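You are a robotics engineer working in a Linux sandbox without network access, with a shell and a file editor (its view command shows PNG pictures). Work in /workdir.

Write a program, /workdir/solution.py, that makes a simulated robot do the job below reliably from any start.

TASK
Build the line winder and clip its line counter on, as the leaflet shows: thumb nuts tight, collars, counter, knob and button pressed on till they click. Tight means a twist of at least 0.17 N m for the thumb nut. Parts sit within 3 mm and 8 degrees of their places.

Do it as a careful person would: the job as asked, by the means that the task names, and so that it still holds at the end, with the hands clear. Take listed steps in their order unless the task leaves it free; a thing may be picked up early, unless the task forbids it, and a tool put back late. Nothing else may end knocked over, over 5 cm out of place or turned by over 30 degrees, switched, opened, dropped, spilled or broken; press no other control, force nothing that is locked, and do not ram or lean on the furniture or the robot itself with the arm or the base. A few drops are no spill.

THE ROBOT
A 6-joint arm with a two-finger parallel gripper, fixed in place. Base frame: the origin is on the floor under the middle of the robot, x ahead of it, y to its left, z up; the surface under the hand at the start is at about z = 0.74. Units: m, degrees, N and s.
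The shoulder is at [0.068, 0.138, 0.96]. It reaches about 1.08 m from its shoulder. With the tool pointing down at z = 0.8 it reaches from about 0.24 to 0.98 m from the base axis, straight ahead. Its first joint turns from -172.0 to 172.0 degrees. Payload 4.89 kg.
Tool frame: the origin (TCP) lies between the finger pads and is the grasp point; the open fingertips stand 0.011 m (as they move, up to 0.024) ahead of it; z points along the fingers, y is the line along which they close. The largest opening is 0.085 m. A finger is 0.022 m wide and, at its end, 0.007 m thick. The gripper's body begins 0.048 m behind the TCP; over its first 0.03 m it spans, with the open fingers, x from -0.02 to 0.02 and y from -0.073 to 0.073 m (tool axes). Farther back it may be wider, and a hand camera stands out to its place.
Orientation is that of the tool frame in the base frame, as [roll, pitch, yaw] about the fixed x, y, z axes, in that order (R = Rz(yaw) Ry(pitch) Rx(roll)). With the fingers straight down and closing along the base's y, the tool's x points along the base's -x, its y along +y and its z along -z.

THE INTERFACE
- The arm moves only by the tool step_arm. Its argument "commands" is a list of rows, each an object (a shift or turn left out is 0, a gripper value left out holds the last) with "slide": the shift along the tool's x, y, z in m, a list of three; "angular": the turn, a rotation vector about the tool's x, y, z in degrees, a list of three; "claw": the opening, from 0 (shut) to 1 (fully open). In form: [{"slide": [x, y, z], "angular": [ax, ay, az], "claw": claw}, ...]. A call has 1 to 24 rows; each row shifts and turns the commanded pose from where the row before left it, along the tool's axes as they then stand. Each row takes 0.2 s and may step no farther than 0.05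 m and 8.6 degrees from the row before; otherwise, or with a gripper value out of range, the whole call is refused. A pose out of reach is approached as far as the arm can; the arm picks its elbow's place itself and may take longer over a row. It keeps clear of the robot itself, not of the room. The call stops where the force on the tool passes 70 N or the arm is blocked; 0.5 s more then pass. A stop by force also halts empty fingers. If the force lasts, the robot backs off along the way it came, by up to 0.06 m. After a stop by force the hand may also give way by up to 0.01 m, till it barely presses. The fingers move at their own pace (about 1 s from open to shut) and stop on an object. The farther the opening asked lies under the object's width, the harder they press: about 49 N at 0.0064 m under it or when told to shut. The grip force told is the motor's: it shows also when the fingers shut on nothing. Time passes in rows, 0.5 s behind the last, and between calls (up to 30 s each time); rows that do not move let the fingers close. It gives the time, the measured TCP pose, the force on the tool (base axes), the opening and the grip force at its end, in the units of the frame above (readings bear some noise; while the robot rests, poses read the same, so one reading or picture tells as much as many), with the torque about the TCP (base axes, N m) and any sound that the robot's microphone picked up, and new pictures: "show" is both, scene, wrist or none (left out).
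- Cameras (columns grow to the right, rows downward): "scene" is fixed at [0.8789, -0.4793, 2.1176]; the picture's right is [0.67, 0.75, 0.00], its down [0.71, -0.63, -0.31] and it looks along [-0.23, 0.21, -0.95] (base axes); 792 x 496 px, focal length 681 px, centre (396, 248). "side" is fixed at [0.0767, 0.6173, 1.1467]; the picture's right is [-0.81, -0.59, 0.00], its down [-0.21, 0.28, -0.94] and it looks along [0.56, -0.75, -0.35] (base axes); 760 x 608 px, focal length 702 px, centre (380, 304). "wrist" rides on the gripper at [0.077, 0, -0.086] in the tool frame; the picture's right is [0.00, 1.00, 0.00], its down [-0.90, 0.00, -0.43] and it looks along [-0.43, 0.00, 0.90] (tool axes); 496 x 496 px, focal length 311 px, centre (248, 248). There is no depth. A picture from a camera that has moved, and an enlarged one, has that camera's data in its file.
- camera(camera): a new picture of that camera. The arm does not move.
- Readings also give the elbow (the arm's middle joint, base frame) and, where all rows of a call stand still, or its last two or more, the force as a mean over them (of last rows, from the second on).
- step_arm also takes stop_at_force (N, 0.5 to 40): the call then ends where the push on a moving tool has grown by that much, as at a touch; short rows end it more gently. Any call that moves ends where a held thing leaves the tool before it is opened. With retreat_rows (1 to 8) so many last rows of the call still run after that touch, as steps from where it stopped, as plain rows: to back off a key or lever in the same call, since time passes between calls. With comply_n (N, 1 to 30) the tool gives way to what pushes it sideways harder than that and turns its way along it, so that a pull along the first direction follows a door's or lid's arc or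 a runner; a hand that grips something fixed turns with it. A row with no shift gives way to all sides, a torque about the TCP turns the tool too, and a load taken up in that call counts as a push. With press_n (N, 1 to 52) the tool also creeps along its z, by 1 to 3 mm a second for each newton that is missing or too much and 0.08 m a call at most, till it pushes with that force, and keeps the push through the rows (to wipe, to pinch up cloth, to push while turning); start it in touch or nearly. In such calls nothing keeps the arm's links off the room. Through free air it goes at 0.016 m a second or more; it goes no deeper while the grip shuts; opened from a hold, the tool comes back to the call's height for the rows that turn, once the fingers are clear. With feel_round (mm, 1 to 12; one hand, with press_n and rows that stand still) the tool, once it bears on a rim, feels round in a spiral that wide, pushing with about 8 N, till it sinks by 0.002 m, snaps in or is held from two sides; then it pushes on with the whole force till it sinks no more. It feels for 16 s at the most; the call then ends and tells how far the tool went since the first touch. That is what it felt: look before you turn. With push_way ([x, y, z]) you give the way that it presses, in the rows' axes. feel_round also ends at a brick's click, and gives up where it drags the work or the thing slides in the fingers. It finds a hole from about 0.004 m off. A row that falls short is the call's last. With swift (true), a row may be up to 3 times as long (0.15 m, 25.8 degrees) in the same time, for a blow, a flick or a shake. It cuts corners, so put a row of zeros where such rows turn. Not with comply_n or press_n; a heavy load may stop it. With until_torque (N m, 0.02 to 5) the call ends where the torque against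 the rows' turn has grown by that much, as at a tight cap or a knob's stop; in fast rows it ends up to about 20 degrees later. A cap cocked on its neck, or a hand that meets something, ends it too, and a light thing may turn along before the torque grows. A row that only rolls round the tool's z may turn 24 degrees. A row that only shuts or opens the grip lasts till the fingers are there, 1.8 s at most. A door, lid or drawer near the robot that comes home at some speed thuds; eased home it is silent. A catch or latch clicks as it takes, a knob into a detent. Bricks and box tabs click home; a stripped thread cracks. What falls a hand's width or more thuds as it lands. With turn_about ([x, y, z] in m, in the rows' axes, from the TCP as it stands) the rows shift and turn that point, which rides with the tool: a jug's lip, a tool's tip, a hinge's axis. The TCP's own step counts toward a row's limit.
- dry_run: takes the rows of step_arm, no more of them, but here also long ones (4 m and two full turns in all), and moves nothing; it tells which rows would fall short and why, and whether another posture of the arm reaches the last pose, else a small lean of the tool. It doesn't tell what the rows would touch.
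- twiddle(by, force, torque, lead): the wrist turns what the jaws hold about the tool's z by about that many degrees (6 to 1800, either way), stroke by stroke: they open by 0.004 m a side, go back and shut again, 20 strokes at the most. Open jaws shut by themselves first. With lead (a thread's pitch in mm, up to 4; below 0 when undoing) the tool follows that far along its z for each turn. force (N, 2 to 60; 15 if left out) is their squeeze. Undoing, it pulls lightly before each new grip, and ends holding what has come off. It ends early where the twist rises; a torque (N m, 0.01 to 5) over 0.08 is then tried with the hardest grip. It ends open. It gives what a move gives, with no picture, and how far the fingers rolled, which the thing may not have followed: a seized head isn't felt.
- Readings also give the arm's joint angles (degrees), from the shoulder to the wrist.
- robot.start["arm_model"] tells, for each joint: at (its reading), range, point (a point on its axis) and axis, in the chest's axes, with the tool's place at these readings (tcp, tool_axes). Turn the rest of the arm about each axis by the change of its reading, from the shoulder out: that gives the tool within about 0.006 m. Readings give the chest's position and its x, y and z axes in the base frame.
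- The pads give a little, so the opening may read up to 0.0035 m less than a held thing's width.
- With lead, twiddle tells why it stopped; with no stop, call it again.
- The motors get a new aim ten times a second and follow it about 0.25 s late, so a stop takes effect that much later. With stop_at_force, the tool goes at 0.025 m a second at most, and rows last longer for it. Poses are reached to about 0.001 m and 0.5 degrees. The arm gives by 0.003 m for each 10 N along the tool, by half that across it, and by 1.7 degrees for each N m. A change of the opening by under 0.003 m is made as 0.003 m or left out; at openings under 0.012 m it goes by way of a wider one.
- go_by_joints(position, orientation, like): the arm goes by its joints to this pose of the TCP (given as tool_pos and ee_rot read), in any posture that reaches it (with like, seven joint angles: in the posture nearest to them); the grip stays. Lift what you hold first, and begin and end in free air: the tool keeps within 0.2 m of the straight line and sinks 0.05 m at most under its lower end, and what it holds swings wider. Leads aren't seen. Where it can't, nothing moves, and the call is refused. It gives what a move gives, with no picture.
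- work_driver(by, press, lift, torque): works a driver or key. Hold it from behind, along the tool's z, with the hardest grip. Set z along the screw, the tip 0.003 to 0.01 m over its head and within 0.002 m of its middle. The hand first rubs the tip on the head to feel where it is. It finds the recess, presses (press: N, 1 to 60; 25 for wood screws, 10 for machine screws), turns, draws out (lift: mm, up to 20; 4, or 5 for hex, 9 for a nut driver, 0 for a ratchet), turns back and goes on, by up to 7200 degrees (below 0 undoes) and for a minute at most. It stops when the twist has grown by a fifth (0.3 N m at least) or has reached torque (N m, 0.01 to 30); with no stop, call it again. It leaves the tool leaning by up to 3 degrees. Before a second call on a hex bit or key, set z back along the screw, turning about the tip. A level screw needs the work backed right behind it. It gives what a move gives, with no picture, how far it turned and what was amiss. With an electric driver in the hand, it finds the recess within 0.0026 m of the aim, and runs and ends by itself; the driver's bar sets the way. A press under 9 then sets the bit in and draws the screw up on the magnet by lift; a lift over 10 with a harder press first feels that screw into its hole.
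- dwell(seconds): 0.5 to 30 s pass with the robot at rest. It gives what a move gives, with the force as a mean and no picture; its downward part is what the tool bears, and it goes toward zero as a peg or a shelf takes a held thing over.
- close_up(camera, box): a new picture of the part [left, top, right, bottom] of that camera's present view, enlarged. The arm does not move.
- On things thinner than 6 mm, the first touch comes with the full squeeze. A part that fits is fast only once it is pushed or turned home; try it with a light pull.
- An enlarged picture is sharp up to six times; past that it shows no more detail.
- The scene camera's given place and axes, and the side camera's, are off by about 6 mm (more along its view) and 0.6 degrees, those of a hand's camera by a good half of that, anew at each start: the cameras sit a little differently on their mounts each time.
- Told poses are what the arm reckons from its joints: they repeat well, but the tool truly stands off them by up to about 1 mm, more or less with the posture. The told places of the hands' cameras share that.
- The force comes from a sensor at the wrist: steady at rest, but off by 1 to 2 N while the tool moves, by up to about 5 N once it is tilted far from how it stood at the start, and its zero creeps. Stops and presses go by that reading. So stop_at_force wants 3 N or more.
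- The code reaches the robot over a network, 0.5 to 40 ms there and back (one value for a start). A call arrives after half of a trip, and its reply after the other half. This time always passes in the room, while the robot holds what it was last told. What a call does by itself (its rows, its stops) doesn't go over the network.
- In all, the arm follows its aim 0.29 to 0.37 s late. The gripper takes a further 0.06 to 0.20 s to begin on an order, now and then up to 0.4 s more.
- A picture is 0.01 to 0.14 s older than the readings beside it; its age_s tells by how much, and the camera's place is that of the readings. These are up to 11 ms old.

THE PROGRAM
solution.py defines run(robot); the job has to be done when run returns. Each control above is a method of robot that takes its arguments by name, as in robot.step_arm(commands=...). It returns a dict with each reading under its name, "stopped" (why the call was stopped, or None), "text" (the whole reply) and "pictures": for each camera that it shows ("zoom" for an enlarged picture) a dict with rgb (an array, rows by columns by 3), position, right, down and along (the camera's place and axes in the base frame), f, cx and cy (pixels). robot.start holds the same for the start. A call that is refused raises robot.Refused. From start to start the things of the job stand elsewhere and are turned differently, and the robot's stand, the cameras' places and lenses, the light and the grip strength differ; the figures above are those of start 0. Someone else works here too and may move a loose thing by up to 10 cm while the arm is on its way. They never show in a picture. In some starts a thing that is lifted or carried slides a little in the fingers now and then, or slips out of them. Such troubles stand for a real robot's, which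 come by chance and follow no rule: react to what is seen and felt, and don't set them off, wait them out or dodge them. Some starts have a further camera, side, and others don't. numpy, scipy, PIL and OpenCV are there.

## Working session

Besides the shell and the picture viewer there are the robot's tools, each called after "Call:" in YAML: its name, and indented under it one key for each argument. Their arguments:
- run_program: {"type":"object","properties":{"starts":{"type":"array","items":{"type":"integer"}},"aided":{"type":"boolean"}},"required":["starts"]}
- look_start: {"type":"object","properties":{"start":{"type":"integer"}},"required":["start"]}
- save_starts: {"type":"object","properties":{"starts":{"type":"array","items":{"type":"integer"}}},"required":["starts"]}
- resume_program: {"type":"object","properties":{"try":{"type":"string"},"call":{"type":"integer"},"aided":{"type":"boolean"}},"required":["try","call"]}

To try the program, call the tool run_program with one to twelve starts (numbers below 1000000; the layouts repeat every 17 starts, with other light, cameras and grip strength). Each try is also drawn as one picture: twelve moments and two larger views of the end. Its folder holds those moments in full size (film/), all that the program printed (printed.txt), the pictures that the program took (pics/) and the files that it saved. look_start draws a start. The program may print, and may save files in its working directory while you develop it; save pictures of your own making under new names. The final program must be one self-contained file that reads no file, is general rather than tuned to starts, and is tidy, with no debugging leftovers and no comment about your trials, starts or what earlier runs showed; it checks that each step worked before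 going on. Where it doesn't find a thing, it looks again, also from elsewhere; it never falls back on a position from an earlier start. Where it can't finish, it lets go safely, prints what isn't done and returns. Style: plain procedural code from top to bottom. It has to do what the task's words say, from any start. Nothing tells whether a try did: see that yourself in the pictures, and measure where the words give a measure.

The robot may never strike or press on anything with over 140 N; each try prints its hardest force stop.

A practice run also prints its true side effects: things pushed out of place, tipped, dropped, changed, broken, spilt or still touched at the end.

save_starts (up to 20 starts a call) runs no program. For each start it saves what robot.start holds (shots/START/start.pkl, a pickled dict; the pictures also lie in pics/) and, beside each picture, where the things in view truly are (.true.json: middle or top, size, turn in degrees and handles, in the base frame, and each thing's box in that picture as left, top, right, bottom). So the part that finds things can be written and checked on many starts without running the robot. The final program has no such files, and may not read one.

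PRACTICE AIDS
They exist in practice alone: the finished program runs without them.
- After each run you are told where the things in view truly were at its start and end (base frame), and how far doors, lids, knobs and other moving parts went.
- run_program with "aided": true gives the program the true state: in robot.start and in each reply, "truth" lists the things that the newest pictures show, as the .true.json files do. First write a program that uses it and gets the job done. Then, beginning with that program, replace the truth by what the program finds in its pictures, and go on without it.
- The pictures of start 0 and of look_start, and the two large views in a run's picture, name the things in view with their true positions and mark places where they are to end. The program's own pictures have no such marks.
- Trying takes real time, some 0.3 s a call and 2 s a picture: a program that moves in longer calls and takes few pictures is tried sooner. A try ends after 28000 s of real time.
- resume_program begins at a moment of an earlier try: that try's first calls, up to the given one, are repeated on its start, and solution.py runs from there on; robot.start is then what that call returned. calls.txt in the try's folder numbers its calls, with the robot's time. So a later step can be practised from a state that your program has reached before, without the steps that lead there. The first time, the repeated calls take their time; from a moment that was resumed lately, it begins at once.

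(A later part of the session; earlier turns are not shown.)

```bash
cd /workdir && cat src/g_grip.py
```

```text
# ---------------------------------------------------------------- gripping

# Where the pads may pinch a part: the middle between them, the axis they close along, the width there,
# and how far past that middle the fingertips should reach.
PINCHES = {
    "axle upright": [((0, 0, 48), X, 31.7, 14)],
    "thumb nut": [((0, 0, 10), X, 23.6, 7.5)],
    "brake hub": [((0, 0, 0), X, 43.7, 13)],
    "felt washer": [((0, 0, 0), X, 35.4, 11)],
    "braid spool": [((0, y, 0), X, 74, 14) for y in (0, 14, -14)],
    "brass spacer": [((0, 0, 0), X, 19.7, 5)],
    "axle collar": [((0, 0, 0), X, 26.8, 8)],
    "drive disc": [((0, 0, 0), X, 45.5, 13)],
    "take-up spool": [((0, 0, 0), X, 21.9, 13), ((0, 25, 0), X, 55.2, 8)],
    "shaft collar": [((0, 0, 0), X, 22.8, 6)],
    "counter rail": [((0, y, 8), X, 21.7, 6) for y in (0, 20, -20, 40, -40, 58, -58)] + [((0, 0, 19), Y, 33, 4)],
    "counter shoe": [((0, 0, 6.5), Y, 41.7, 4.5), ((0, 0, 18), Y, 15.6, 5), ((0, 0, 18), X, 9.6, 5)],
    "line counter": [((5, 0, 33), Y, 35.6, 12), ((0.2, 0, 33), X, 48.6, 12)],
    "tool block": [((0, 0, 8), X, 23.7, 6), ((0, 0, 8), Y, 37.7, 6)],
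    "line guide": [((0, 0, 34), Y, 7.9, 11), ((0, 0, 34), X, 13.8, 8)],
    "speed knob": [((0, 0, 8), X, 21.2, 5.5)],
    "jog button": [((0, 0, 6.5), X, 16.3, 4.5)],
}
RINGS = ("brake hub", "felt washer", "braid spool", "brass spacer", "axle collar", "drive disc", "take-up spool",
         "shaft collar")
ROUND = ("thumb nut", "speed knob", "jog button")
STEEP = -0.52  # the most that the tool's z may rise


@functools.cache
def alike(name):
    """The turns that leave a part looking the same."""
    if name in RINGS:
        return np.array([turn(Z, half) @ turn(Y, angle) for half in (0, 180) for angle in range(0, 360, 15)])
    step = 15 if kind_of(name) in ROUND else 180 if name in ("counter rail", "tool block", "line guide") else 360
    return np.array([turn(Z, angle) for angle in range(0, 360, step)])


@functools.cache
def grips(name):
    """Ways to hold a part, the plainest first: (its pose in the tool's frame, its width)."""
    ways = []
    for rank, (middle, closing, width, deepest) in enumerate(PINCHES[kind_of(name)]):
        depths = [deepest] + [depth for depth in (10, 7, 4.5, 3, 1.5) if depth < deepest]
        for tilt, side, depth, aside in itertools.product(range(-165, 181, 15), (1, -1), depths, (0, 4, -4, 7, -7, 9.5, -9.5)):
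            pointing = carry(turn(closing, tilt), -Z)
            if name in RINGS and (side < 0 or abs(tilt) > 90):
                continue
            hand = frame(middle, np.cross(side * closing, pointing), pointing) @ shift(aside, 0, depth - tip_length(width))
            cost = 20 * rank + abs(tilt) / 2 + 40 / depth + aside ** 2 / 6
            ways.append((cost, inv(hand), width))
    return [way[1:] for way in sorted(ways, key=lambda way: way[0])]


def gap_for(width):
    return min(OPEN, width + 9)


def strain(pose):
    return angle_between(pose[:3, 2], -Z) + abs(posture(pose)[1]) / 40


def steep(name, pose, grip):
    """Whether the tool can point down steeply enough with the part at a pose."""
    return (pose[2, :3] @ alike(name)[:, :3, :3] @ grip[2, :3]).min() < STEEP


def stances(name, poses, grip, width):
    """The tool poses within reach that have the part at one of the poses, the most upright and least rolled first."""
    tools = (np.array(poses)[:, None] @ alike(name) @ inv(grip)).reshape(-1, 4, 4)
    tools = tools[tools[:, 2, 2] < STEEP]
    tools = tools[(tools[:, 2, :3] @ hand_points(width).T).min(1) + tools[:, 2, 3] > state["bench"] + 1.2]
    return sorted((pose for pose in tools if reachable(pose, 2)), key=strain)


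def fits(name, pose, width, back):
    """Whether the hand has room at a tool pose, shut and open, and can draw back from there by the given steps."""
    return (min(room(pose, width, (name,)), room(pose, gap_for(width), (name,))) > 1.2
            and all(reachable(moved(pose, step)) and room(moved(pose, step), gap_for(width), (name,)) > 1.2 for step in back))


def holdable(name, grip, width):
    """Whether nothing but the pads touches the part."""
    points = carry(inv(grip), hand_points(width))
    return distance_to(shape_of(name), points).min() > -0.8


def pick_pose(name, grip, width):
    """A tool pose that has a grip on a part where it lies, other than those at which the hand was balked."""
    for pose in stances(name, [things[name]], grip, width):
        if (all(apart(pose, other)[0] > 2.5 or apart(pose, other)[1] > 10 for other in state["balked"])
                and fits(name, pose, width, (-25 * pose[:3, 2], -60 * pose[:3, 2], 30 * Z))):
            return pose
    return None


def shorts(name):
    """How far before the seat the hand may stop: a ring can be pushed the rest of the way."""
    return (0, 3, 6, 9, 12, 15, 20) if name in RINGS else (0,)


def seat_pose(name, seat, way, run_in, grip, width):
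    """A tool pose that has the part at its seat."""
    back = (-way * run_in / 2, -way * (run_in + 10), 25 * Z)
    for short, pose in itertools.product(shorts(name), stances(name, [seat], grip, width)):
        if short < run_in - 6 and fits(name, moved(pose, -way * short), width, back):
            return pose
    return None


def plan_grip(name, seat, way, run_in):
    """The plainest grip that suits the part both where it lies and at its seat."""
    for grip, width in grips(name):
        if steep(name, seat, grip) and (pick := pick_pose(name, grip, width)) is not None and holdable(name, grip, width):
            if (place := seat_pose(name, seat, way, run_in, grip, width)) is not None:
                return grip, width, pick, place
    return None


def free_places():
    """Places on the bench in front of the base, those with the most room first."""
    places = [carry(things["base"], (x, y, 0)) for x in (-200, -260) for y in range(-360, 241, 50)]
    others = bodies((state["held"],))

    def merit(place):
        nearest = min(distance_to(shape, carry(inv(pose), [place + 5 * Z]))[0] for pose, shape in others)
        return min(nearest, 120) - abs(norm((place - state["arm"]["root"])[:2]) - 520) / 8

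    return sorted(places, key=merit, reverse=True)


def tilt_of(name, pose):
    """How far a part is from its own way up."""
    return min(angle_between((pose @ same)[:3, 2], Z) for same in alike(name))


def rests(name):
    """The ways to set a part down, the most upright first."""
    return sorted((rest for rest, _ in resting(name) if not 1 < tilt_of(name, rest) < 75), key=lambda rest: round(tilt_of(name, rest)))


def rest_pose(name, rest, grip, width, place):
    """A tool pose that has the part resting at a place."""
    poses = [shift(*place) @ turn(Z, yaw) @ rest for yaw in range(0, 360, 30)]
    for pose in stances(name, poses, grip, width)[:3]:
        if fits(name, pose, width, (-40 * pose[:3, 2], 30 * Z)):
            return pose
    return None


def plan_aside(name):
    """The grip that takes a part to a free place and leaves it most upright; at need its pads lean against the part."""
    place = free_places()[0]
    for lean, rest in itertools.product((0, 10, -10, 20, -20), rests(name)):
        for grip, width in grips(name):
            middle = shift(0, 0, tip_length(width) - 6)
            grip, width = middle @ turn(X, lean) @ inv(middle) @ grip, width + abs(lean) / 6
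            if (steep(name, rest, grip) and (pick := pick_pose(name, grip, width)) is not None
                    and holdable(name, grip, width + abs(lean) / 4) and rest_pose(name, rest, grip, width, place) is not None):
                return grip, width, pick
    raise Stuck(f"the {name} can't be gripped where it lies")
```

```bash
cd /workdir && cat src/h_mount.py
```

```text
# ---------------------------------------------------------------- mounting

# part, what it goes on, its seat there, the way it goes on, how far from the first touch to the seat
STEPS = [
    ("axle upright", "base", shift(19.6, 22.2, 10), -Z, 19),
    ("thumb nut 1", "base", shift(-36.4, 22.2, 17.9), -Z, 11),
    ("thumb nut 2", "base", shift(75.6, 22.2, 17.9), -Z, 11),
    ("brake hub", "axle upright", shift(0, -12, 57.9), Y, 112.3),
    ("felt washer", "axle upright", shift(0, -22, 57.9), Y, 100.5),
    ("braid spool", "axle upright", shift(0, -53, 57.9), Y, 92.4),
    ("brass spacer", "axle upright", shift(0, -89, 57.9), Y, 38.3),
    ("axle collar", "axle upright", shift(0, -106, 57.9), Y, 19.4),
    ("drive disc", "base", shift(-17.5, 105.1, 47.6) @ turn(Z, -90), X, 82.9),
    ("take-up spool", "base", shift(-49.6, 105.1, 47.6) @ turn(Z, -90), X, 72.8),
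    ("shaft collar", "base", shift(-84.5, 105.1, 47.6) @ turn(Z, -90), X, 18),
    ("counter rail", "base", shift(-72.4, -80, 10), -Z, 25),
    ("thumb nut 3", "base", shift(-72.4, -27, 23.8), -Z, 11),
    ("thumb nut 4", "base", shift(-72.4, -133, 23.8), -Z, 11),
    ("counter shoe", "counter rail", shift(0, 0, 13.7), -Z, 8.7),
    ("line counter", "counter shoe", shift(0, 0, 11.8), -Z, 9.6),
    ("tool block", "base", shift(59.4, 105.1, 71.7), -Z, 7.8),
    ("line guide", "base", shift(-78.4, 48.2, 10), -Z, 17.4),
    ("speed knob", "base", shift(13.4, 124.1, 71.7), -Z, 8.5),
    ("jog button", "base", shift(13.4, 84.1, 71.7), -Z, 5.7),
]
CLICKING = ("axle collar", "shaft collar", "line counter", "speed knob", "jog button")
SOFT = "felt washer"  # goes oval in a firm grip, and springs back slowly from the first touch
FLAT = (3, 3, 0.15, 0.1, 0.1, 4)


def locate(name, radius, turns=(0,)):
    """Look at where a part should lie and note where it does. Tells whether it is there."""
    shape, pose = shape_of(name), things[name]
    view = photo(corners(shape, pose, radius + 2))
    others, middle = bodies((name,)), carry(pose, np.mean(bounds(shape), axis=0))
    guesses = [nudged(pose, (0, 0, 0, 0, 0, angle), shift(*middle)) for angle in turns]
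    found = [refine(shape, guess, [view], FLAT, others) for guess in search(shape, guesses, view, radius, others)]
    pose, fit = max(found, key=lambda one: one[1], default=(pose, 0))
    report("locate", name, view, shape, pose, fit, others, things[name])
    if fit > 0.45:
        things[name] = pose
    return fit > 0.45


def take(name, grip, width, pick):
    """Pick a part up. Tells whether it is in the hand."""
    set_fingers(gap_for(width))
    travel(pick @ shift(0, 0, -45))
    expected = things[name]
    if not locate(name, 6, (-6, -3, 0, 3, 6) if kind_of(name) not in ROUND else (0,)):
        forget(name)
        return False
    pick = things[name] @ inv(expected) @ pick
    settle(pick @ shift(0, 0, -25))
    if follow([pick], stride=5, stop_at_force=7):
        set_fingers(width - 3 if name == SOFT else 0)
        if name == SOFT:
            drive([{}] * 6)
        say("gripped", name, opening(), width, force(), state["reply"]["grasp_force"])
        if -4 < opening() - width < 3 and state["reply"]["grasp_force"] > 2:
            state.update(held=name, width=opening(), grip=inv(tool()) @ pick @ grip)
            state["grip"][1, 3] = grip[1, 3]
            follow([moved(pick, 35 * Z)], stride=12)
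            return True
        set_fingers(gap_for(width))
    state["balked"].append(pick)
    follow([pick @ shift(0, 0, -45)])
    return False


def look_in_hand():
    """See how the part sits between the fingers: as gripped, or slid down the pads and swung. Tells if it was made out."""
    name, hand = state["held"], tool()
    squash = hand @ np.diag([1, opening() / 35.4 if name == SOFT else 1, 1, 1]) @ inv(hand)
    shape, pose = shape_of(name), squash @ hand @ state["grip"]
    down = unit(hand[2, 1] * hand[:3, 1] - Z)
    view = photo(np.vstack([corners(shape, moved(pose, slid * down), 5) for slid in (0, 8)]))
    pads = carry(hand, (0, 0, tip_length(opening()) - 8))
    pivot = frame(pads, np.cross(hand[:3, 1], down), down)
    found, fit = refine(shape, pose, [view], (0.8, 0.3, 0.2, 0.2, 0.8, 0.3), (), pivot)
    report("in hand", name, view, shape, found, fit, [], pose, pivot)
    best = fit + np.interp(norm(carry(found @ inv(pose), pads) - pads), (1.5, 2.5), (0.1, -0.3)), found
    guesses = [moved(nudged(pose, (0, 0, 0, 0, angle, 0), pivot), 7 * down) for angle in range(-36, 37, 3)]
    for guess in search(shape, guesses, view, 8, plane=(down, 0 * down)):
        swing = apart(guess, pose)[1]
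        other, fit = refine(shape, guess, [view], (0.15 + swing / 15, 0.3, 2, 0.5, 3, 0.3), (), pivot)
        best = max(best, (fit - swing / 300, other), key=lambda one: one[0])
    if best[1] is not found:
        report("slid", name, view, shape, best[1], best[0], [], pose, pivot)
    if best[0] > 0.55:
        state["grip"] = inv(squash @ hand) @ best[1]
    return best[0] > 0.55


def mouth(name, seat, way, run_in):
    """A box round the place where the part first meets what it goes on."""
    low, high = bounds(shape_of(name))
    if name in RINGS:
        return [box((0, 0, 0), (24, 44, 12))], moved(seat, way * (high[1] - run_in + 14))
    return [box((0, 0, run_in / 2), (min(high[0] - low[0], 20) if name != "axle upright" else 130, high[1] - low[1], run_in))], seat


def vantage(name, host, region, way, entry):
    """The tool pose near the entry from which the camera sees the most of a region of the host, past the held part."""
    others, load = bodies((name, host)), carry(state["grip"], skin(shape_of(name), 6))
    best = -1, moved(entry, 20 * Z)
    for aside, up, back in itertools.product((0, -15, -30, -45, 30), (12, 25, 45), (0, 12) if name in RINGS else (0,)):
        pose = moved(entry, aside * unit(entry[:3, 0] * (1, 1, 0)) + up * Z - back * way)
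        if reachable(pose) and min(room(pose, opening(), (name,), load), room(moved(pose, -8 * Z), opening(), (name,), load)) > 3:
            view = dict(state["wrist"], pose=pose @ CAMERA,
                        hand=[(pose @ part, body) for part, body in hand_bodies(opening())[:-1]])
            points = visible_edges(shape_of(host), things[host], view, others + [(pose @ state["grip"], shape_of(name))], 1.5)[0]
            shown = (distance_to(region[0], carry(inv(region[1]), points)) < 2).sum()
            best = max(best, (shown * (1 - (abs(aside) + up + back) / 300), pose), key=lambda one: one[0])
    return best[1]


def sight_host(name, host, region):
    """How far the host is off its noted pose, as seen from this posture of the arm."""
    view = photo(corners(*region, 10))
    others = bodies((name, host)) + [(tool() @ state["grip"], shape_of(name))]
    pivot = frame(region[1][:3, 3], things[host][:3, 0], things[host][:3, 2])
    found, fit = refine(shape_of(host), things[host], [view], (0.8, 0.8, 0.3, 0.05, 0.05, 0.25), others, pivot)
    report("host", name, view, shape_of(host), found, fit, others, things[host], pivot)
    return found @ inv(things[host])


def upright_as(pose, seat, name):
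    """The seat turned, as far as the part's symmetry allows, to lie nearest to a pose."""
    if name in RINGS or kind_of(name) in ROUND:
        axis = seat[:3, 1 if name in RINGS else 2]
        own = pose[:3, 1 if name in RINGS else 2]
        axis = axis * np.sign(axis @ own)
        return shift(*seat[:3, 3]) @ turn(unit(np.cross(own, axis)), angle_between(own, axis)) @ shift(*-pose[:3, 3]) @ pose
    return min((seat @ same for same in alike(name)), key=lambda one: apart(one, pose)[1])


def gone(goal, way):
    """How far the tool still is from the goal along the way."""
    return (goal[:3, 3] - tool()[:3, 3]) @ way


def slide_home(goal, way, beyond, push=8):
    """Go on along the way until the goal or a stop that lasts, easing any side load. Tells how far is left."""
    for _ in range(6):
        before, resting = gone(goal, way), force()
        end = moved(state["aim"], way * ((goal - state["aim"])[:3, 3] @ way + beyond))
        if follow([end], stride=5, stop_at_force=push) or gone(goal, way) < 1 or before - gone(goal, way) < 1:
            break
        side = force() - resting
        say("   slide stop", gone(goal, way), side)
        follow([moved(state["aim"], np.clip(0.15 * (side - way * (side @ way)), -1, 1) - way)])
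    say("   slid", gone(goal, way), force())
    return gone(goal, way)


def put_on(name, host, seat, way, run_in, place):
    """Set the held part on as far as it goes easily. Gives the seat as seen from here, or None if it won't go on."""
    region = mouth(name, seat, way, run_in)
    for tries in (((0, 0), (1, 0), (-1, 0), (0, 1), (0, -1)), ((0, 0), (1, 1), (-1, -1), (1, -1), (-1, 1), (2, 0), (-2, 0))):
        travel(vantage(name, host, region, way, moved(place, -way * (run_in + 4))))
        if not look_in_hand():
            return None
        seen = sight_host(name, host, region) @ seat
        place = upright_as(tool() @ state["grip"], seen, name) @ inv(state["grip"])
        clear = [short for short in shorts(name) if room(moved(place, -way * short), gap_for(state["width"]), (name,)) > 0]
        if not clear or not reachable(place, -3):
            return None
        short = clear[0] and min(clear[0] + 3, run_in - 6)
        across, entry = unit(place[:3, 1] - way * (place[:3, 1] @ way)), moved(place, -way * (run_in + 3))
        follow([moved(entry, Z * max(0, tool()[2, 3] - entry[2, 3]))], stride=25)
        if not follow([entry], stride=5, stop_at_force=6):
            say("early touch", gone(entry, -Z))
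            follow([moved(state["aim"], 12 * Z)])
            continue
        for a, b in tries:
            aimed = moved(place, a * np.cross(across, way) + b * across)
            entry = moved(aimed, -way * (run_in + 3))
            settle(entry)
            follow([moved(aimed, -way * (run_in - 4))], stride=4, stop_at_force=8)
            say("try", a, b, "in", run_in - gone(place, way), brief(tool(), place), force())
            if gone(place, way) < run_in - 2.3:
                slide_home(moved(aimed, -way * short), way, 0 if short else 1)
                return seen
            follow([entry])
    return None


def draw_back():
    """Draw the hand straight back until the fingers can open and shut freely."""
    poses = [state["aim"] @ shift(0, 0, -back) for back in range(40, 150, 10)]
    poses = [pose for pose in poses if reachable(pose, -3)] or poses
    follow([next((pose for pose in poses if min(room(pose, 0), room(pose, 50), room(pose, OPEN)) > 7), poses[-1])], stride=20)


def let_go():
    """Open the fingers a little and draw them back."""
    name = state["held"]
    things[name], state["held"] = tool() @ state["grip"], None
    set_fingers(gap_for(state["width"]))
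    draw_back()


def press(name, way):
    """Push along a way: gently, or ever harder until it clicks if the part is one that does."""
    for push in (18, 35, 52) if name in CLICKING else (12,):
        if state["clicked"]:
            return
        drive([{}] * 8, press_n=push, push_way=(way @ state["aim"][:3, :3]).tolist())
        say("   press", push, force(), tool()[:3, 3], state["reply"]["stopped"], state["clicked"])


def push_ring(name, seat, way):
    """Push a ring home with the fingers astride its axle. Tells how far short it stays."""
    reach = bounds(shape_of(name))[1][1] + 11
    behind = (seat - things[name])[:3, 3] @ way + 4
    astride = inv(frame((0, -reach, tip_length(12) - 4), Y, -Z))
    level = frame(seat[:3, 3], np.cross(way, Z), Z)
    poses = [level @ turn(Y, lean) @ inv(astride) @ turn(Z, half) for lean in (0, 15, -15) for half in (0, 180)]
    poses = [pose for pose in poses if reachable(pose, 2) and room(moved(pose, -way * behind), 12, (name,)) > 0.5]
    if not poses:
        raise Stuck(f"no room to push the {name} home")
    goal = min(poses, key=lambda pose: apart(pose, tool())[1])
    start = moved(goal, -way * behind)
    set_fingers(12)
    travel(start @ shift(0, 0, -30))
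    if not follow([start], stride=5, stop_at_force=6):
        draw_back()
        return behind + 4
    slide_home(goal, way, 3, 6)
    if name in CLICKING or gone(goal, way) > 1.5:
        press(name, way)
    left = gone(goal, way)
    state["aim"] = moved(goal, -way * left)
    follow([moved(state["aim"], -way * 4)])
    draw_back()
    return left


def press_down(name, seat):
    """Press a part down with the shut fingertips. Tells how far short it stays."""
    points = skin(shape_of(name), 2)
    top = (8.5, 0, 51.7) if name == "line counter" else (0, 0, points[np.hypot(points[:, 0], points[:, 1]) < 6, 2].max())
    angles = (90, -90) if name == "line counter" else range(0, 360, 30)
    poses = [seat @ shift(*top) @ turn(Z, angle) @ turn(X, 180) @ shift(0, 0, -tip_length(0)) for angle in angles]
    goal = min((pose for pose in poses if reachable(pose, 2) and room(pose, 0, (name,)) > 1), key=lambda pose: apart(pose, tool())[1])
    set_fingers(0)
    travel(moved(goal, 14 * Z))
    follow([moved(goal, -1.5 * Z)], stride=5, stop_at_force=6)
    say("   touch", gone(goal, -Z))
    press(name, -Z)
    left = gone(goal, -Z)
    state["aim"] = moved(goal, left * Z)
    follow([moved(goal, 40 * Z)])
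    return left


def roll_rows(angle, pace):
    count = int(np.ceil(abs(angle) / pace))
    return [{"angular": [0, 0, angle / count]} for _ in range(count)]


def tighten(name, seat):
    """Run a nut down its stud stroke by stroke and tighten it. Tells whether the twist was reached."""
    gap, rolls = 29, np.arange(-162, 163, 3)

    def hand(height, roll):
        return rolled(seat[:3, 3] + (height + 9 + tip_length(24)) * Z, -Z, roll)

    def free_rolls(height):
        clear = [room(hand(height, roll), gap, (name,)) > 1.3 for roll in rolls]
        runs = [list(run) for is_clear, run in itertools.groupby(range(len(rolls)), clear.__getitem__) if is_clear]
        return [(rolls[run[0]], rolls[run[-1]]) for run in runs]

    last = max(free_rolls(-3), key=lambda run: min(run[1] - run[0], 240) - abs(run[0] + run[1]) / 100, default=None)
    if last is None:
        raise Stuck(f"no room to turn the {name}")
    height, middle = max(0, things[name][2, 3] - seat[2, 3]), (last[0] + last[1]) / 2
    set_fingers(gap)
    travel(hand(height + 25, middle))
    if not follow([hand(height, middle)], stride=5, stop_at_force=7):
        return False
    shut, slack, snug, twist = [{"claw": 0}], [{"claw": gap / OPEN}], 0, 0.25
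    for _ in range(60):
        depth = -3 if snug else max(height - 0.7, 0)
        low, high = last if snug else next((run for run in free_rolls(depth) if run[0] <= middle <= run[1]), last)
        low, high = max(low, middle - 120), min(high, middle + 120)
        sweep = min(high - low, 60) if snug else high - low
        if abs(back := low - posture(state["aim"])[1]) > 1:
            drive(roll_rows(back, 24))
            state["aim"] = state["aim"] @ turn(Z, back)
        settle(hand(depth, low))
        if snug:
            rows = shut + roll_rows(sweep, 3)
        else:
            stroke = shut + roll_rows(sweep, 24) + slack + roll_rows(-sweep, 24)
            rows = stroke * (count := 24 // len(stroke))
            height -= count * sweep / 360
        stopped = drive(rows, until_torque=twist if snug else 0.1)
        say("   turn", snug, round(height, 1), low, high, stopped, state["reply"]["ft_torque"], force(), opening())
        if stopped or snug:
            state["aim"] = tool()
            set_fingers(gap)
        if snug and stopped and "torque" in stopped:
            break
        snug += bool(snug or stopped or height < -2)
        twist = 0.25 if snug < 4 else 0.2
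        if snug > 14:
            break
    draw_back()
    return 0 < snug <= 14


def set_down():
    """Set the held part down on a free place of the bench."""
    name = state["held"]
    for place, rest in itertools.product(free_places()[:4], rests(name)):
        if (pose := rest_pose(name, rest, state["grip"], state["width"], place)) is not None:
            travel(moved(pose, 35 * Z))
            follow([moved(pose, -4 * Z)], stride=5, stop_at_force=5)
            if gone(pose, -Z) < 20:
                let_go()
                things[name] = pose @ state["grip"]
                return
            follow([moved(pose, 35 * Z)])
    raise Stuck(f"no place to set the {name} down")


def seated(name, seat):
    """Look at a part at its seat, from where the hand is. Tells whether it is there."""
    set_fingers(OPEN)
    shape, pose, others = shape_of(name), upright_as(things[name], seat, name), bodies((name,))
    view = photo(corners(shape, pose, 5))
    found, fit = refine(shape, pose, [view], (1.5, 1.5, 1, 0.5, 0.5, 1), others)
    report("seated", name, view, shape, found, fit, others, pose)
    return fit > 0.4 and apart(found, pose)[0] < 2.8 and apart(found, pose)[1] < 6


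def hangs_on(name, seat, way, run_in):
    """Look whether a part is on its way to its seat, near where it was last, and note how far it has got."""
    left = float(np.clip((seat - things[name])[:3, 3] @ way, 0, run_in))
    shape, pose, others = shape_of(name), moved(upright_as(things[name], seat, name), -way * left), bodies((name,))
    if apart(pose, things[name])[0] > 25:
        return False
    set_fingers(OPEN)
    view = photo(corners(shape, pose, 16))
    pivot = frame(pose[:3, 3], unit(np.cross(way, X + Y + Z)), way)
    for guess in search(shape, [pose], view, min(run_in, 20), others, plane=(way, 0 * way)):
        found, fit = refine(shape, guess, [view], (0.5, 0.5, 2, 2, 2, 0.5), others, pivot)
        report("hangs", name, view, shape, found, fit, others, pose)
        further = (found - pose)[:3, 3] @ way
        if fit > 0.55 and -3 < left - further < run_in - 1 and apart(found, moved(pose, way * further))[0] < 2.5:
            things[name] = moved(pose, way * further)
            return True
    return False


def fasten(name, seat, way):
    """Bring a part that has been set on to its end: push it home, click it in or tighten it. Tells whether it is."""
    left = (seat - things[name])[:3, 3] @ way
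    if kind_of(name) == "thumb nut":
        return tighten(name, seat)
    for _ in range(2):
        if left >= 1.5 or name in CLICKING and not state["clicked"]:
            left = push_ring(name, seat, way) if name in RINGS else press_down(name, seat)
            things[name] = moved(upright_as(things[name], seat, name), -way * left)
            say("pushed", name, left, state["clicked"])
    return left < 2.2 and (state["clicked"] or name not in CLICKING)


def bring(name, host, seat, way, run_in):
    """Try once to set a part on; one that can't go straight to its seat goes to a free place first.

    Gives the seat, as seen from there, if the part is on."""
    if name not in things:
        find(name)
    lay, plan = things[name], plan_grip(name, seat, way, run_in)
    try:
        if plan is None:
            if take(name, *plan_aside(name)):
                set_down()
        elif take(name, *plan[:3]):
            state["clicked"] = False
            if (seen := put_on(name, host, seat, way, run_in, plan[3])) is not None:
                let_go()
                return seen
            set_down()
    except Lost:
        say("LOST", name, state["reply"]["text"][:200].replace("\n", " "))
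        let_go()
        if norm((things[name] - lay)[:2, 3]) < 25:
            things[name] = lay
        elif hangs_on(name, seat, way, run_in):
            return seat
        else:
            forget(name)
    return None


def mount(name, host, seat, way, run_in):
    """Do one step of the leaflet."""
    seat, way = things[host] @ seat, things[host][:3, :3] @ way
    state["balked"], seen = [], None
    for _ in range(14):
        if seen is None:
            seen = bring(name, host, seat, way, run_in)
        elif fasten(name, seen, way) and seated(name, seen):
            things[name] = seen
            state["mounted"].append(name)
            return
        elif not hangs_on(name, seen, way, run_in):
            forget(name)
            seen = None
    raise Stuck(f"the {name} would not go on")


def stand_clear():
    """Set down what the hand may still hold, and take the hand up and away from the work."""
    with contextlib.suppress(Stuck, Lost):
        if state["held"]:
            set_down()
    if state["held"]:
        let_go()
    with contextlib.suppress(Stuck):
        travel(raised(state["aim"], 250, 90))


def run(robot):
    begin(robot)
    try:
        find_leaflet([find_base()])
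        feel_bench()
        calibrate()
        survey()
        for step in STEPS:
            mount(*step)
        print("The line winder is built.")
    except (Stuck, robot.Refused) as trouble:
        print(f"Stopped: {trouble}. Not done:", ", ".join(step[0] for step in STEPS if step[0] not in state["mounted"]))
    stand_clear()
```

```bash
cd /workdir && cat src/c_arm.py
```

```text
# ---------------------------------------------------------------- the arm and the hand

OPEN = 85.0
CAMERA = frame((77, 0, -86), Y, (-0.4306, 0, 0.9025))  # the hand camera in the tool's frame
state = {}   # the robot, its last reply, the commanded pose, what the hand holds, the calibration
things = {}  # name -> pose of all that has been found


def kind_of(name):
    return name.rstrip(" 0123456789")


def shape_of(name):
    return SHAPES[kind_of(name)]


def bodies(but=()):
    return [(pose, shape_of(name)) for name, pose in things.items() if name not in but]


def tip_length(opening):
    """How far the fingertips stand ahead of the TCP: the fingers swing forward as they close."""
    return float(np.sqrt(57.5 ** 2 - (opening / 2 - 5.7) ** 2) - 33)


def hand_bodies(opening):
    """The fingers with their links, the gripper's body and the camera, in the tool's frame."""
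    tip, half = tip_length(opening), opening / 2
    swing = np.radians(46) * (1 - opening / OPEN)
    knuckle = (30.6 + 31.5 * np.cos(swing) + 3.8 * np.sin(swing), -83.5 + 31.5 * np.sin(swing) - 3.8 * np.cos(swing))
    links = [((13.2, -77.5), (half + 7.5, tip - 44.5), 39), ((half + 7.5, tip - 44.5), (half + 25.5, tip - 51), 28),
             ((half + 25.5, tip - 51), knuckle, 28)]
    fingers, rest = [], []
    for side in (-1, 1):
        fingers.append((np.eye(4), [box((0, side * (half + 3.6), tip - 19), (22, 7.2, 38)),
                                    box((0, side * (half + 10), tip - 21), (16, 6, 34))]))
        for (y0, z0), (y1, z1), width in links:
            a, b = np.array([0, side * y0, z0]), np.array([0, side * y1, z1])
            rest.append((frame((a + b) / 2, X, unit(b - a)), [box((0, 0, 0), (width, 12, norm(b - a) + 10))]))
    rest.append((np.eye(4), [box((0, 0, -76), (40, 84, 42)), rod((0, 0, -155), 78, 120),
                             box((-48, 0, -103), (22, 28, 40))]))
    rest.append((CAMERA, [box((0, 0, -16), (30, 30, 30))]))
    return fingers + rest


def hand_points(opening):
    key = round(opening)
    if key not in state["hands"]:
        state["hands"][key] = np.vstack([carry(pose, skin(shape, 4.5 if n < 2 else 11))
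                                         for n, (pose, shape) in enumerate(hand_bodies(key))])
    return state["hands"][key]


def measure_arm(start):
    """The arm's dimensions, from the points and axes of its joints."""
    model = start["arm_model"]
    point, across = np.array(model["point"]) * 1000, np.array(model["axis"][1])
    flat = point - np.outer((point - point[0]) @ across, across)
    state["arm"] = dict(root=np.array(start["chest position"]) * 1000 + point[0],
                        side=(point[6] - point[0]) @ across, upper=norm(flat[3] - flat[1]),
                        fore=norm(flat[4] - flat[3]), wrist=norm(flat[6, :2] - flat[4, :2]),
                        hand=(flat[4, 2] - model["tcp"][2] * 1000))


def posture(pose):
    """How the arm, elbow up, stands for a tool pose: the elbow's bend, the wrist's roll, points along its links."""
    arm, z = state["arm"], pose[:3, 2]
    wrist = pose[:3, 3] - arm["hand"] * z - arm["root"]
    heading = np.arctan2(wrist[1], wrist[0]) - np.arcsin(min(1.0, arm["side"] / max(norm(wrist[:2]), 1.0)))
    out = np.array([np.cos(heading), np.sin(heading), 0])
    across = np.array([-out[1], out[0], 0])
    link = unit(np.cross(z, across))
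    joint = wrist - arm["wrist"] * link - arm["side"] * across
    span = norm(joint)
    bend = np.arccos(np.clip((span ** 2 - arm["upper"] ** 2 - arm["fore"] ** 2) / (2 * arm["upper"] * arm["fore"]), -1, 1))
    rise = np.arctan2(joint[2], joint @ out) + np.arctan2(arm["fore"] * np.sin(bend), arm["upper"] + arm["fore"] * np.cos(bend))
    elbow = arm["upper"] * (np.cos(rise) * out + np.sin(rise) * Z)
    chain = [wrist + 50 * z, wrist, wrist - 50 * link, wrist - arm["wrist"] * link, joint + 60 * across, joint]
    chain += [joint + (elbow - joint) * part for part in (0.2, 0.4, 0.6)]
    roll = np.degrees(np.arctan2(np.cross(-link, pose[:3, 0]) @ z, -link @ pose[:3, 0]))
    return np.degrees(bend), roll, np.array(chain) + arm["root"]


def reachable(pose, spare=0.0):
    bend, roll, _ = posture(pose)
    return 10 + spare <= bend <= 157 - spare / 4 and abs(roll) <= 166 - spare and pose[2, 2] < -0.4


def rolled(position, pointing, roll):
    """The tool pose at a position, pointing a given way, with the wrist at a given roll."""
    pose = frame(position, unit(np.cross(Y, pointing)), unit(pointing))
    return pose @ turn(Z, roll - posture(pose)[1])


def outward(position):
    return unit((np.asarray(position) - state["arm"]["root"]) * (1, 1, 0))


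def clearance(points, but=(), far=40.0):
    """The least distance of the points from the bench and from the things on it."""
    least = min(far, points[:, 2].min() - state["bench"])
    for pose, shape in bodies(but):
        local = carry(inv(pose), points)
        low, high = bounds(shape)
        near = local[((local > low - far) & (local < high + far)).all(1)]
        if len(near):
            least = min(least, distance_to(shape, near).min())
    return least


def room(pose, opening, but=(), load=None):
    """The clearance of the hand, the arm's links and a load (points in the tool's frame) at a tool pose."""
    points = hand_points(opening) if load is None else np.vstack([hand_points(opening), load])
    return min(clearance(carry(pose, points), but), clearance(posture(pose)[2], but, 105) - 65)


def drive(rows, **options):
    """Run rows on the arm, and listen for a click. Tells why the call was stopped, if it was."""
    reply = state["reply"] = state["robot"].step_arm(commands=rows, **options)
    state["clicked"] = state["clicked"] or any(sound in reply["text"] for sound in ("snap", "click"))
    if state["held"] and ("left the tool" in str(reply["stopped"]) or opening() < state["width"] - 4):
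        state["aim"] = tool()
        raise Lost
    return reply["stopped"]


def tool():
    reply = state["reply"]
    pose = shift(*np.array(reply["tool_pos"]) * 1000)
    pose[:3, :3] = Rotation.from_euler("xyz", reply["ee_rot"], degrees=True).as_matrix()
    return pose


def opening():
    return state["reply"]["grip_width"] * 1000


def force():
    return np.array(state["reply"]["force"])


def follow(poses, stride=45.0, **options):
    """Lead the commanded pose through the given ones. Tells whether the arm got through without a stop."""
    rows, start = [], state["aim"]
    for pose in poses:
        step = inv(state["aim"]) @ pose
        swing = rotation_of(step)
        count = int(max(1, np.ceil(norm(step[:3, 3]) / stride), np.ceil(norm(swing) / 8.3)))
        rows += [{"slide": (turn(swing, -n / count)[:3, :3] @ step[:3, 3] / count / 1000).tolist(),
                  "angular": (swing / count).tolist()} for n in range(count)]
        state["aim"] = pose
    for first in range(0, len(rows), 24):
        if drive(rows[first:first + 24], **options):
            line = unit(poses[-1][:3, 3] - start[:3, 3])
            straight = len(poses) == 1 and apart(start, poses[0])[1] < 0.01
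            state["aim"] = moved(start, line * ((tool() - start)[:3, 3] @ line)) if straight else tool()
            return False
    return True


def settle(goal):
    """Go to a pose in free air. The arm lands within half of its smallest step; any more is corrected."""
    for _ in range(3):
        if max(apart(state["aim"], goal)) > 0.01 and not follow([goal], stride=20):
            raise Stuck("the arm was stopped: " + str(state["reply"]["stopped"]))
        off = inv(tool()) @ goal
        if np.abs(off[:3, 3]).max() < 0.65 and np.abs(rotation_of(off)).max() < 0.35:
            return
        state["aim"] = tool() @ shift(*np.clip(off[:3, 3], -0.3, 0.3)) @ turn(np.clip(rotation_of(off), -0.15, 0.15))


def set_fingers(width):
    drive([{"claw": float(np.clip(width / OPEN, 0, 1))}])


def blend(start, end):
    """Poses on an arc about the arm's first joint, with the wrist rolling within its range."""
    root = state["arm"]["root"]
    ends = []
    for pose in (start, end):
        x, y, z = pose[:3, 3] - root
        heading = np.degrees(np.arctan2(y, x))
        ends.append(np.r_[heading, np.hypot(x, y), z, posture(pose)[1], turn(Z, -heading)[:3, :3] @ pose[:3, 2]])
    change = np.abs(ends[1] - ends[0])
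    count = int(max(1, np.ceil(max(apart(start, end)[0] / 35, (change[0] + change[3]) / 7.5, norm(change[4:]) * 9))))
    poses = []
    for part in np.arange(1, count) / count:
        heading, radius, z, roll, *pointing = ends[0] + part * (ends[1] - ends[0])
        swing = turn(Z, heading)
        poses.append(rolled(root + carry(swing, (radius, 0, z)), carry(swing, pointing), roll))
    return poses + [end]


def raised(pose, height, inward):
    """The pose lifted to a height over the bench and drawn in, or pushed out, until the arm reaches it."""
    position = np.r_[pose[:2, 3], max(pose[2, 3], state["bench"] + height)]
    roll = np.clip(posture(pose)[1], -165, 165)
    if norm((position - state["arm"]["root"])[:2]) > 450:
        position = position - inward * outward(position)
    for _ in range(40):
        lifted = rolled(position, pose[:3, 2], roll)
        bend = posture(lifted)[0]
        if 20 <= bend <= 152:
            break
        position = position + outward(position) * (10 if bend > 90 else -10)
    return lifted


def route(start, end, width):
    """The first of a few ever higher ways between two tool poses that keeps clear; else the roomiest."""
    but, load = (), None
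    if state["held"]:
        but, load = (state["held"],), carry(state["grip"], skin(shape_of(state["held"]), 9))
    wanted = min(25, room(start, width, but, load) - 3, room(end, width, but, load) - 3)
    ways = [[start, end]] if apart(start, end)[0] < 120 else []
    ways += [[start, raised(start, height, inward), raised(end, height, inward), end]
             for height, inward in ((90, 0), (130, 0), (170, 0), (230, 0), (230, 90), (320, 0), (320, 150))]
    best = -np.inf, None
    for stops in ways:
        poses = [pose for a, b in zip(stops, stops[1:]) if max(apart(a, b)) > 0.01 for pose in blend(a, b)] or [end]
        least = min(room(pose, width, but, load) if reachable(pose, -3) else -100 for pose in poses)
        if least >= wanted:
            return poses
        best = max(best, (least, poses), key=lambda way: way[0])
    if best[0] < min(3, wanted):
        raise Stuck("no clear way for the hand")
    return best[1]


def travel(end):
    if not follow(route(state["aim"], end, opening())):
        raise Stuck("the arm was stopped on its way: " + str(state["reply"]["stopped"]))
    if apart(tool(), end)[0] > 1.5 or apart(tool(), end)[1] > 0.8:
        settle(end)
```

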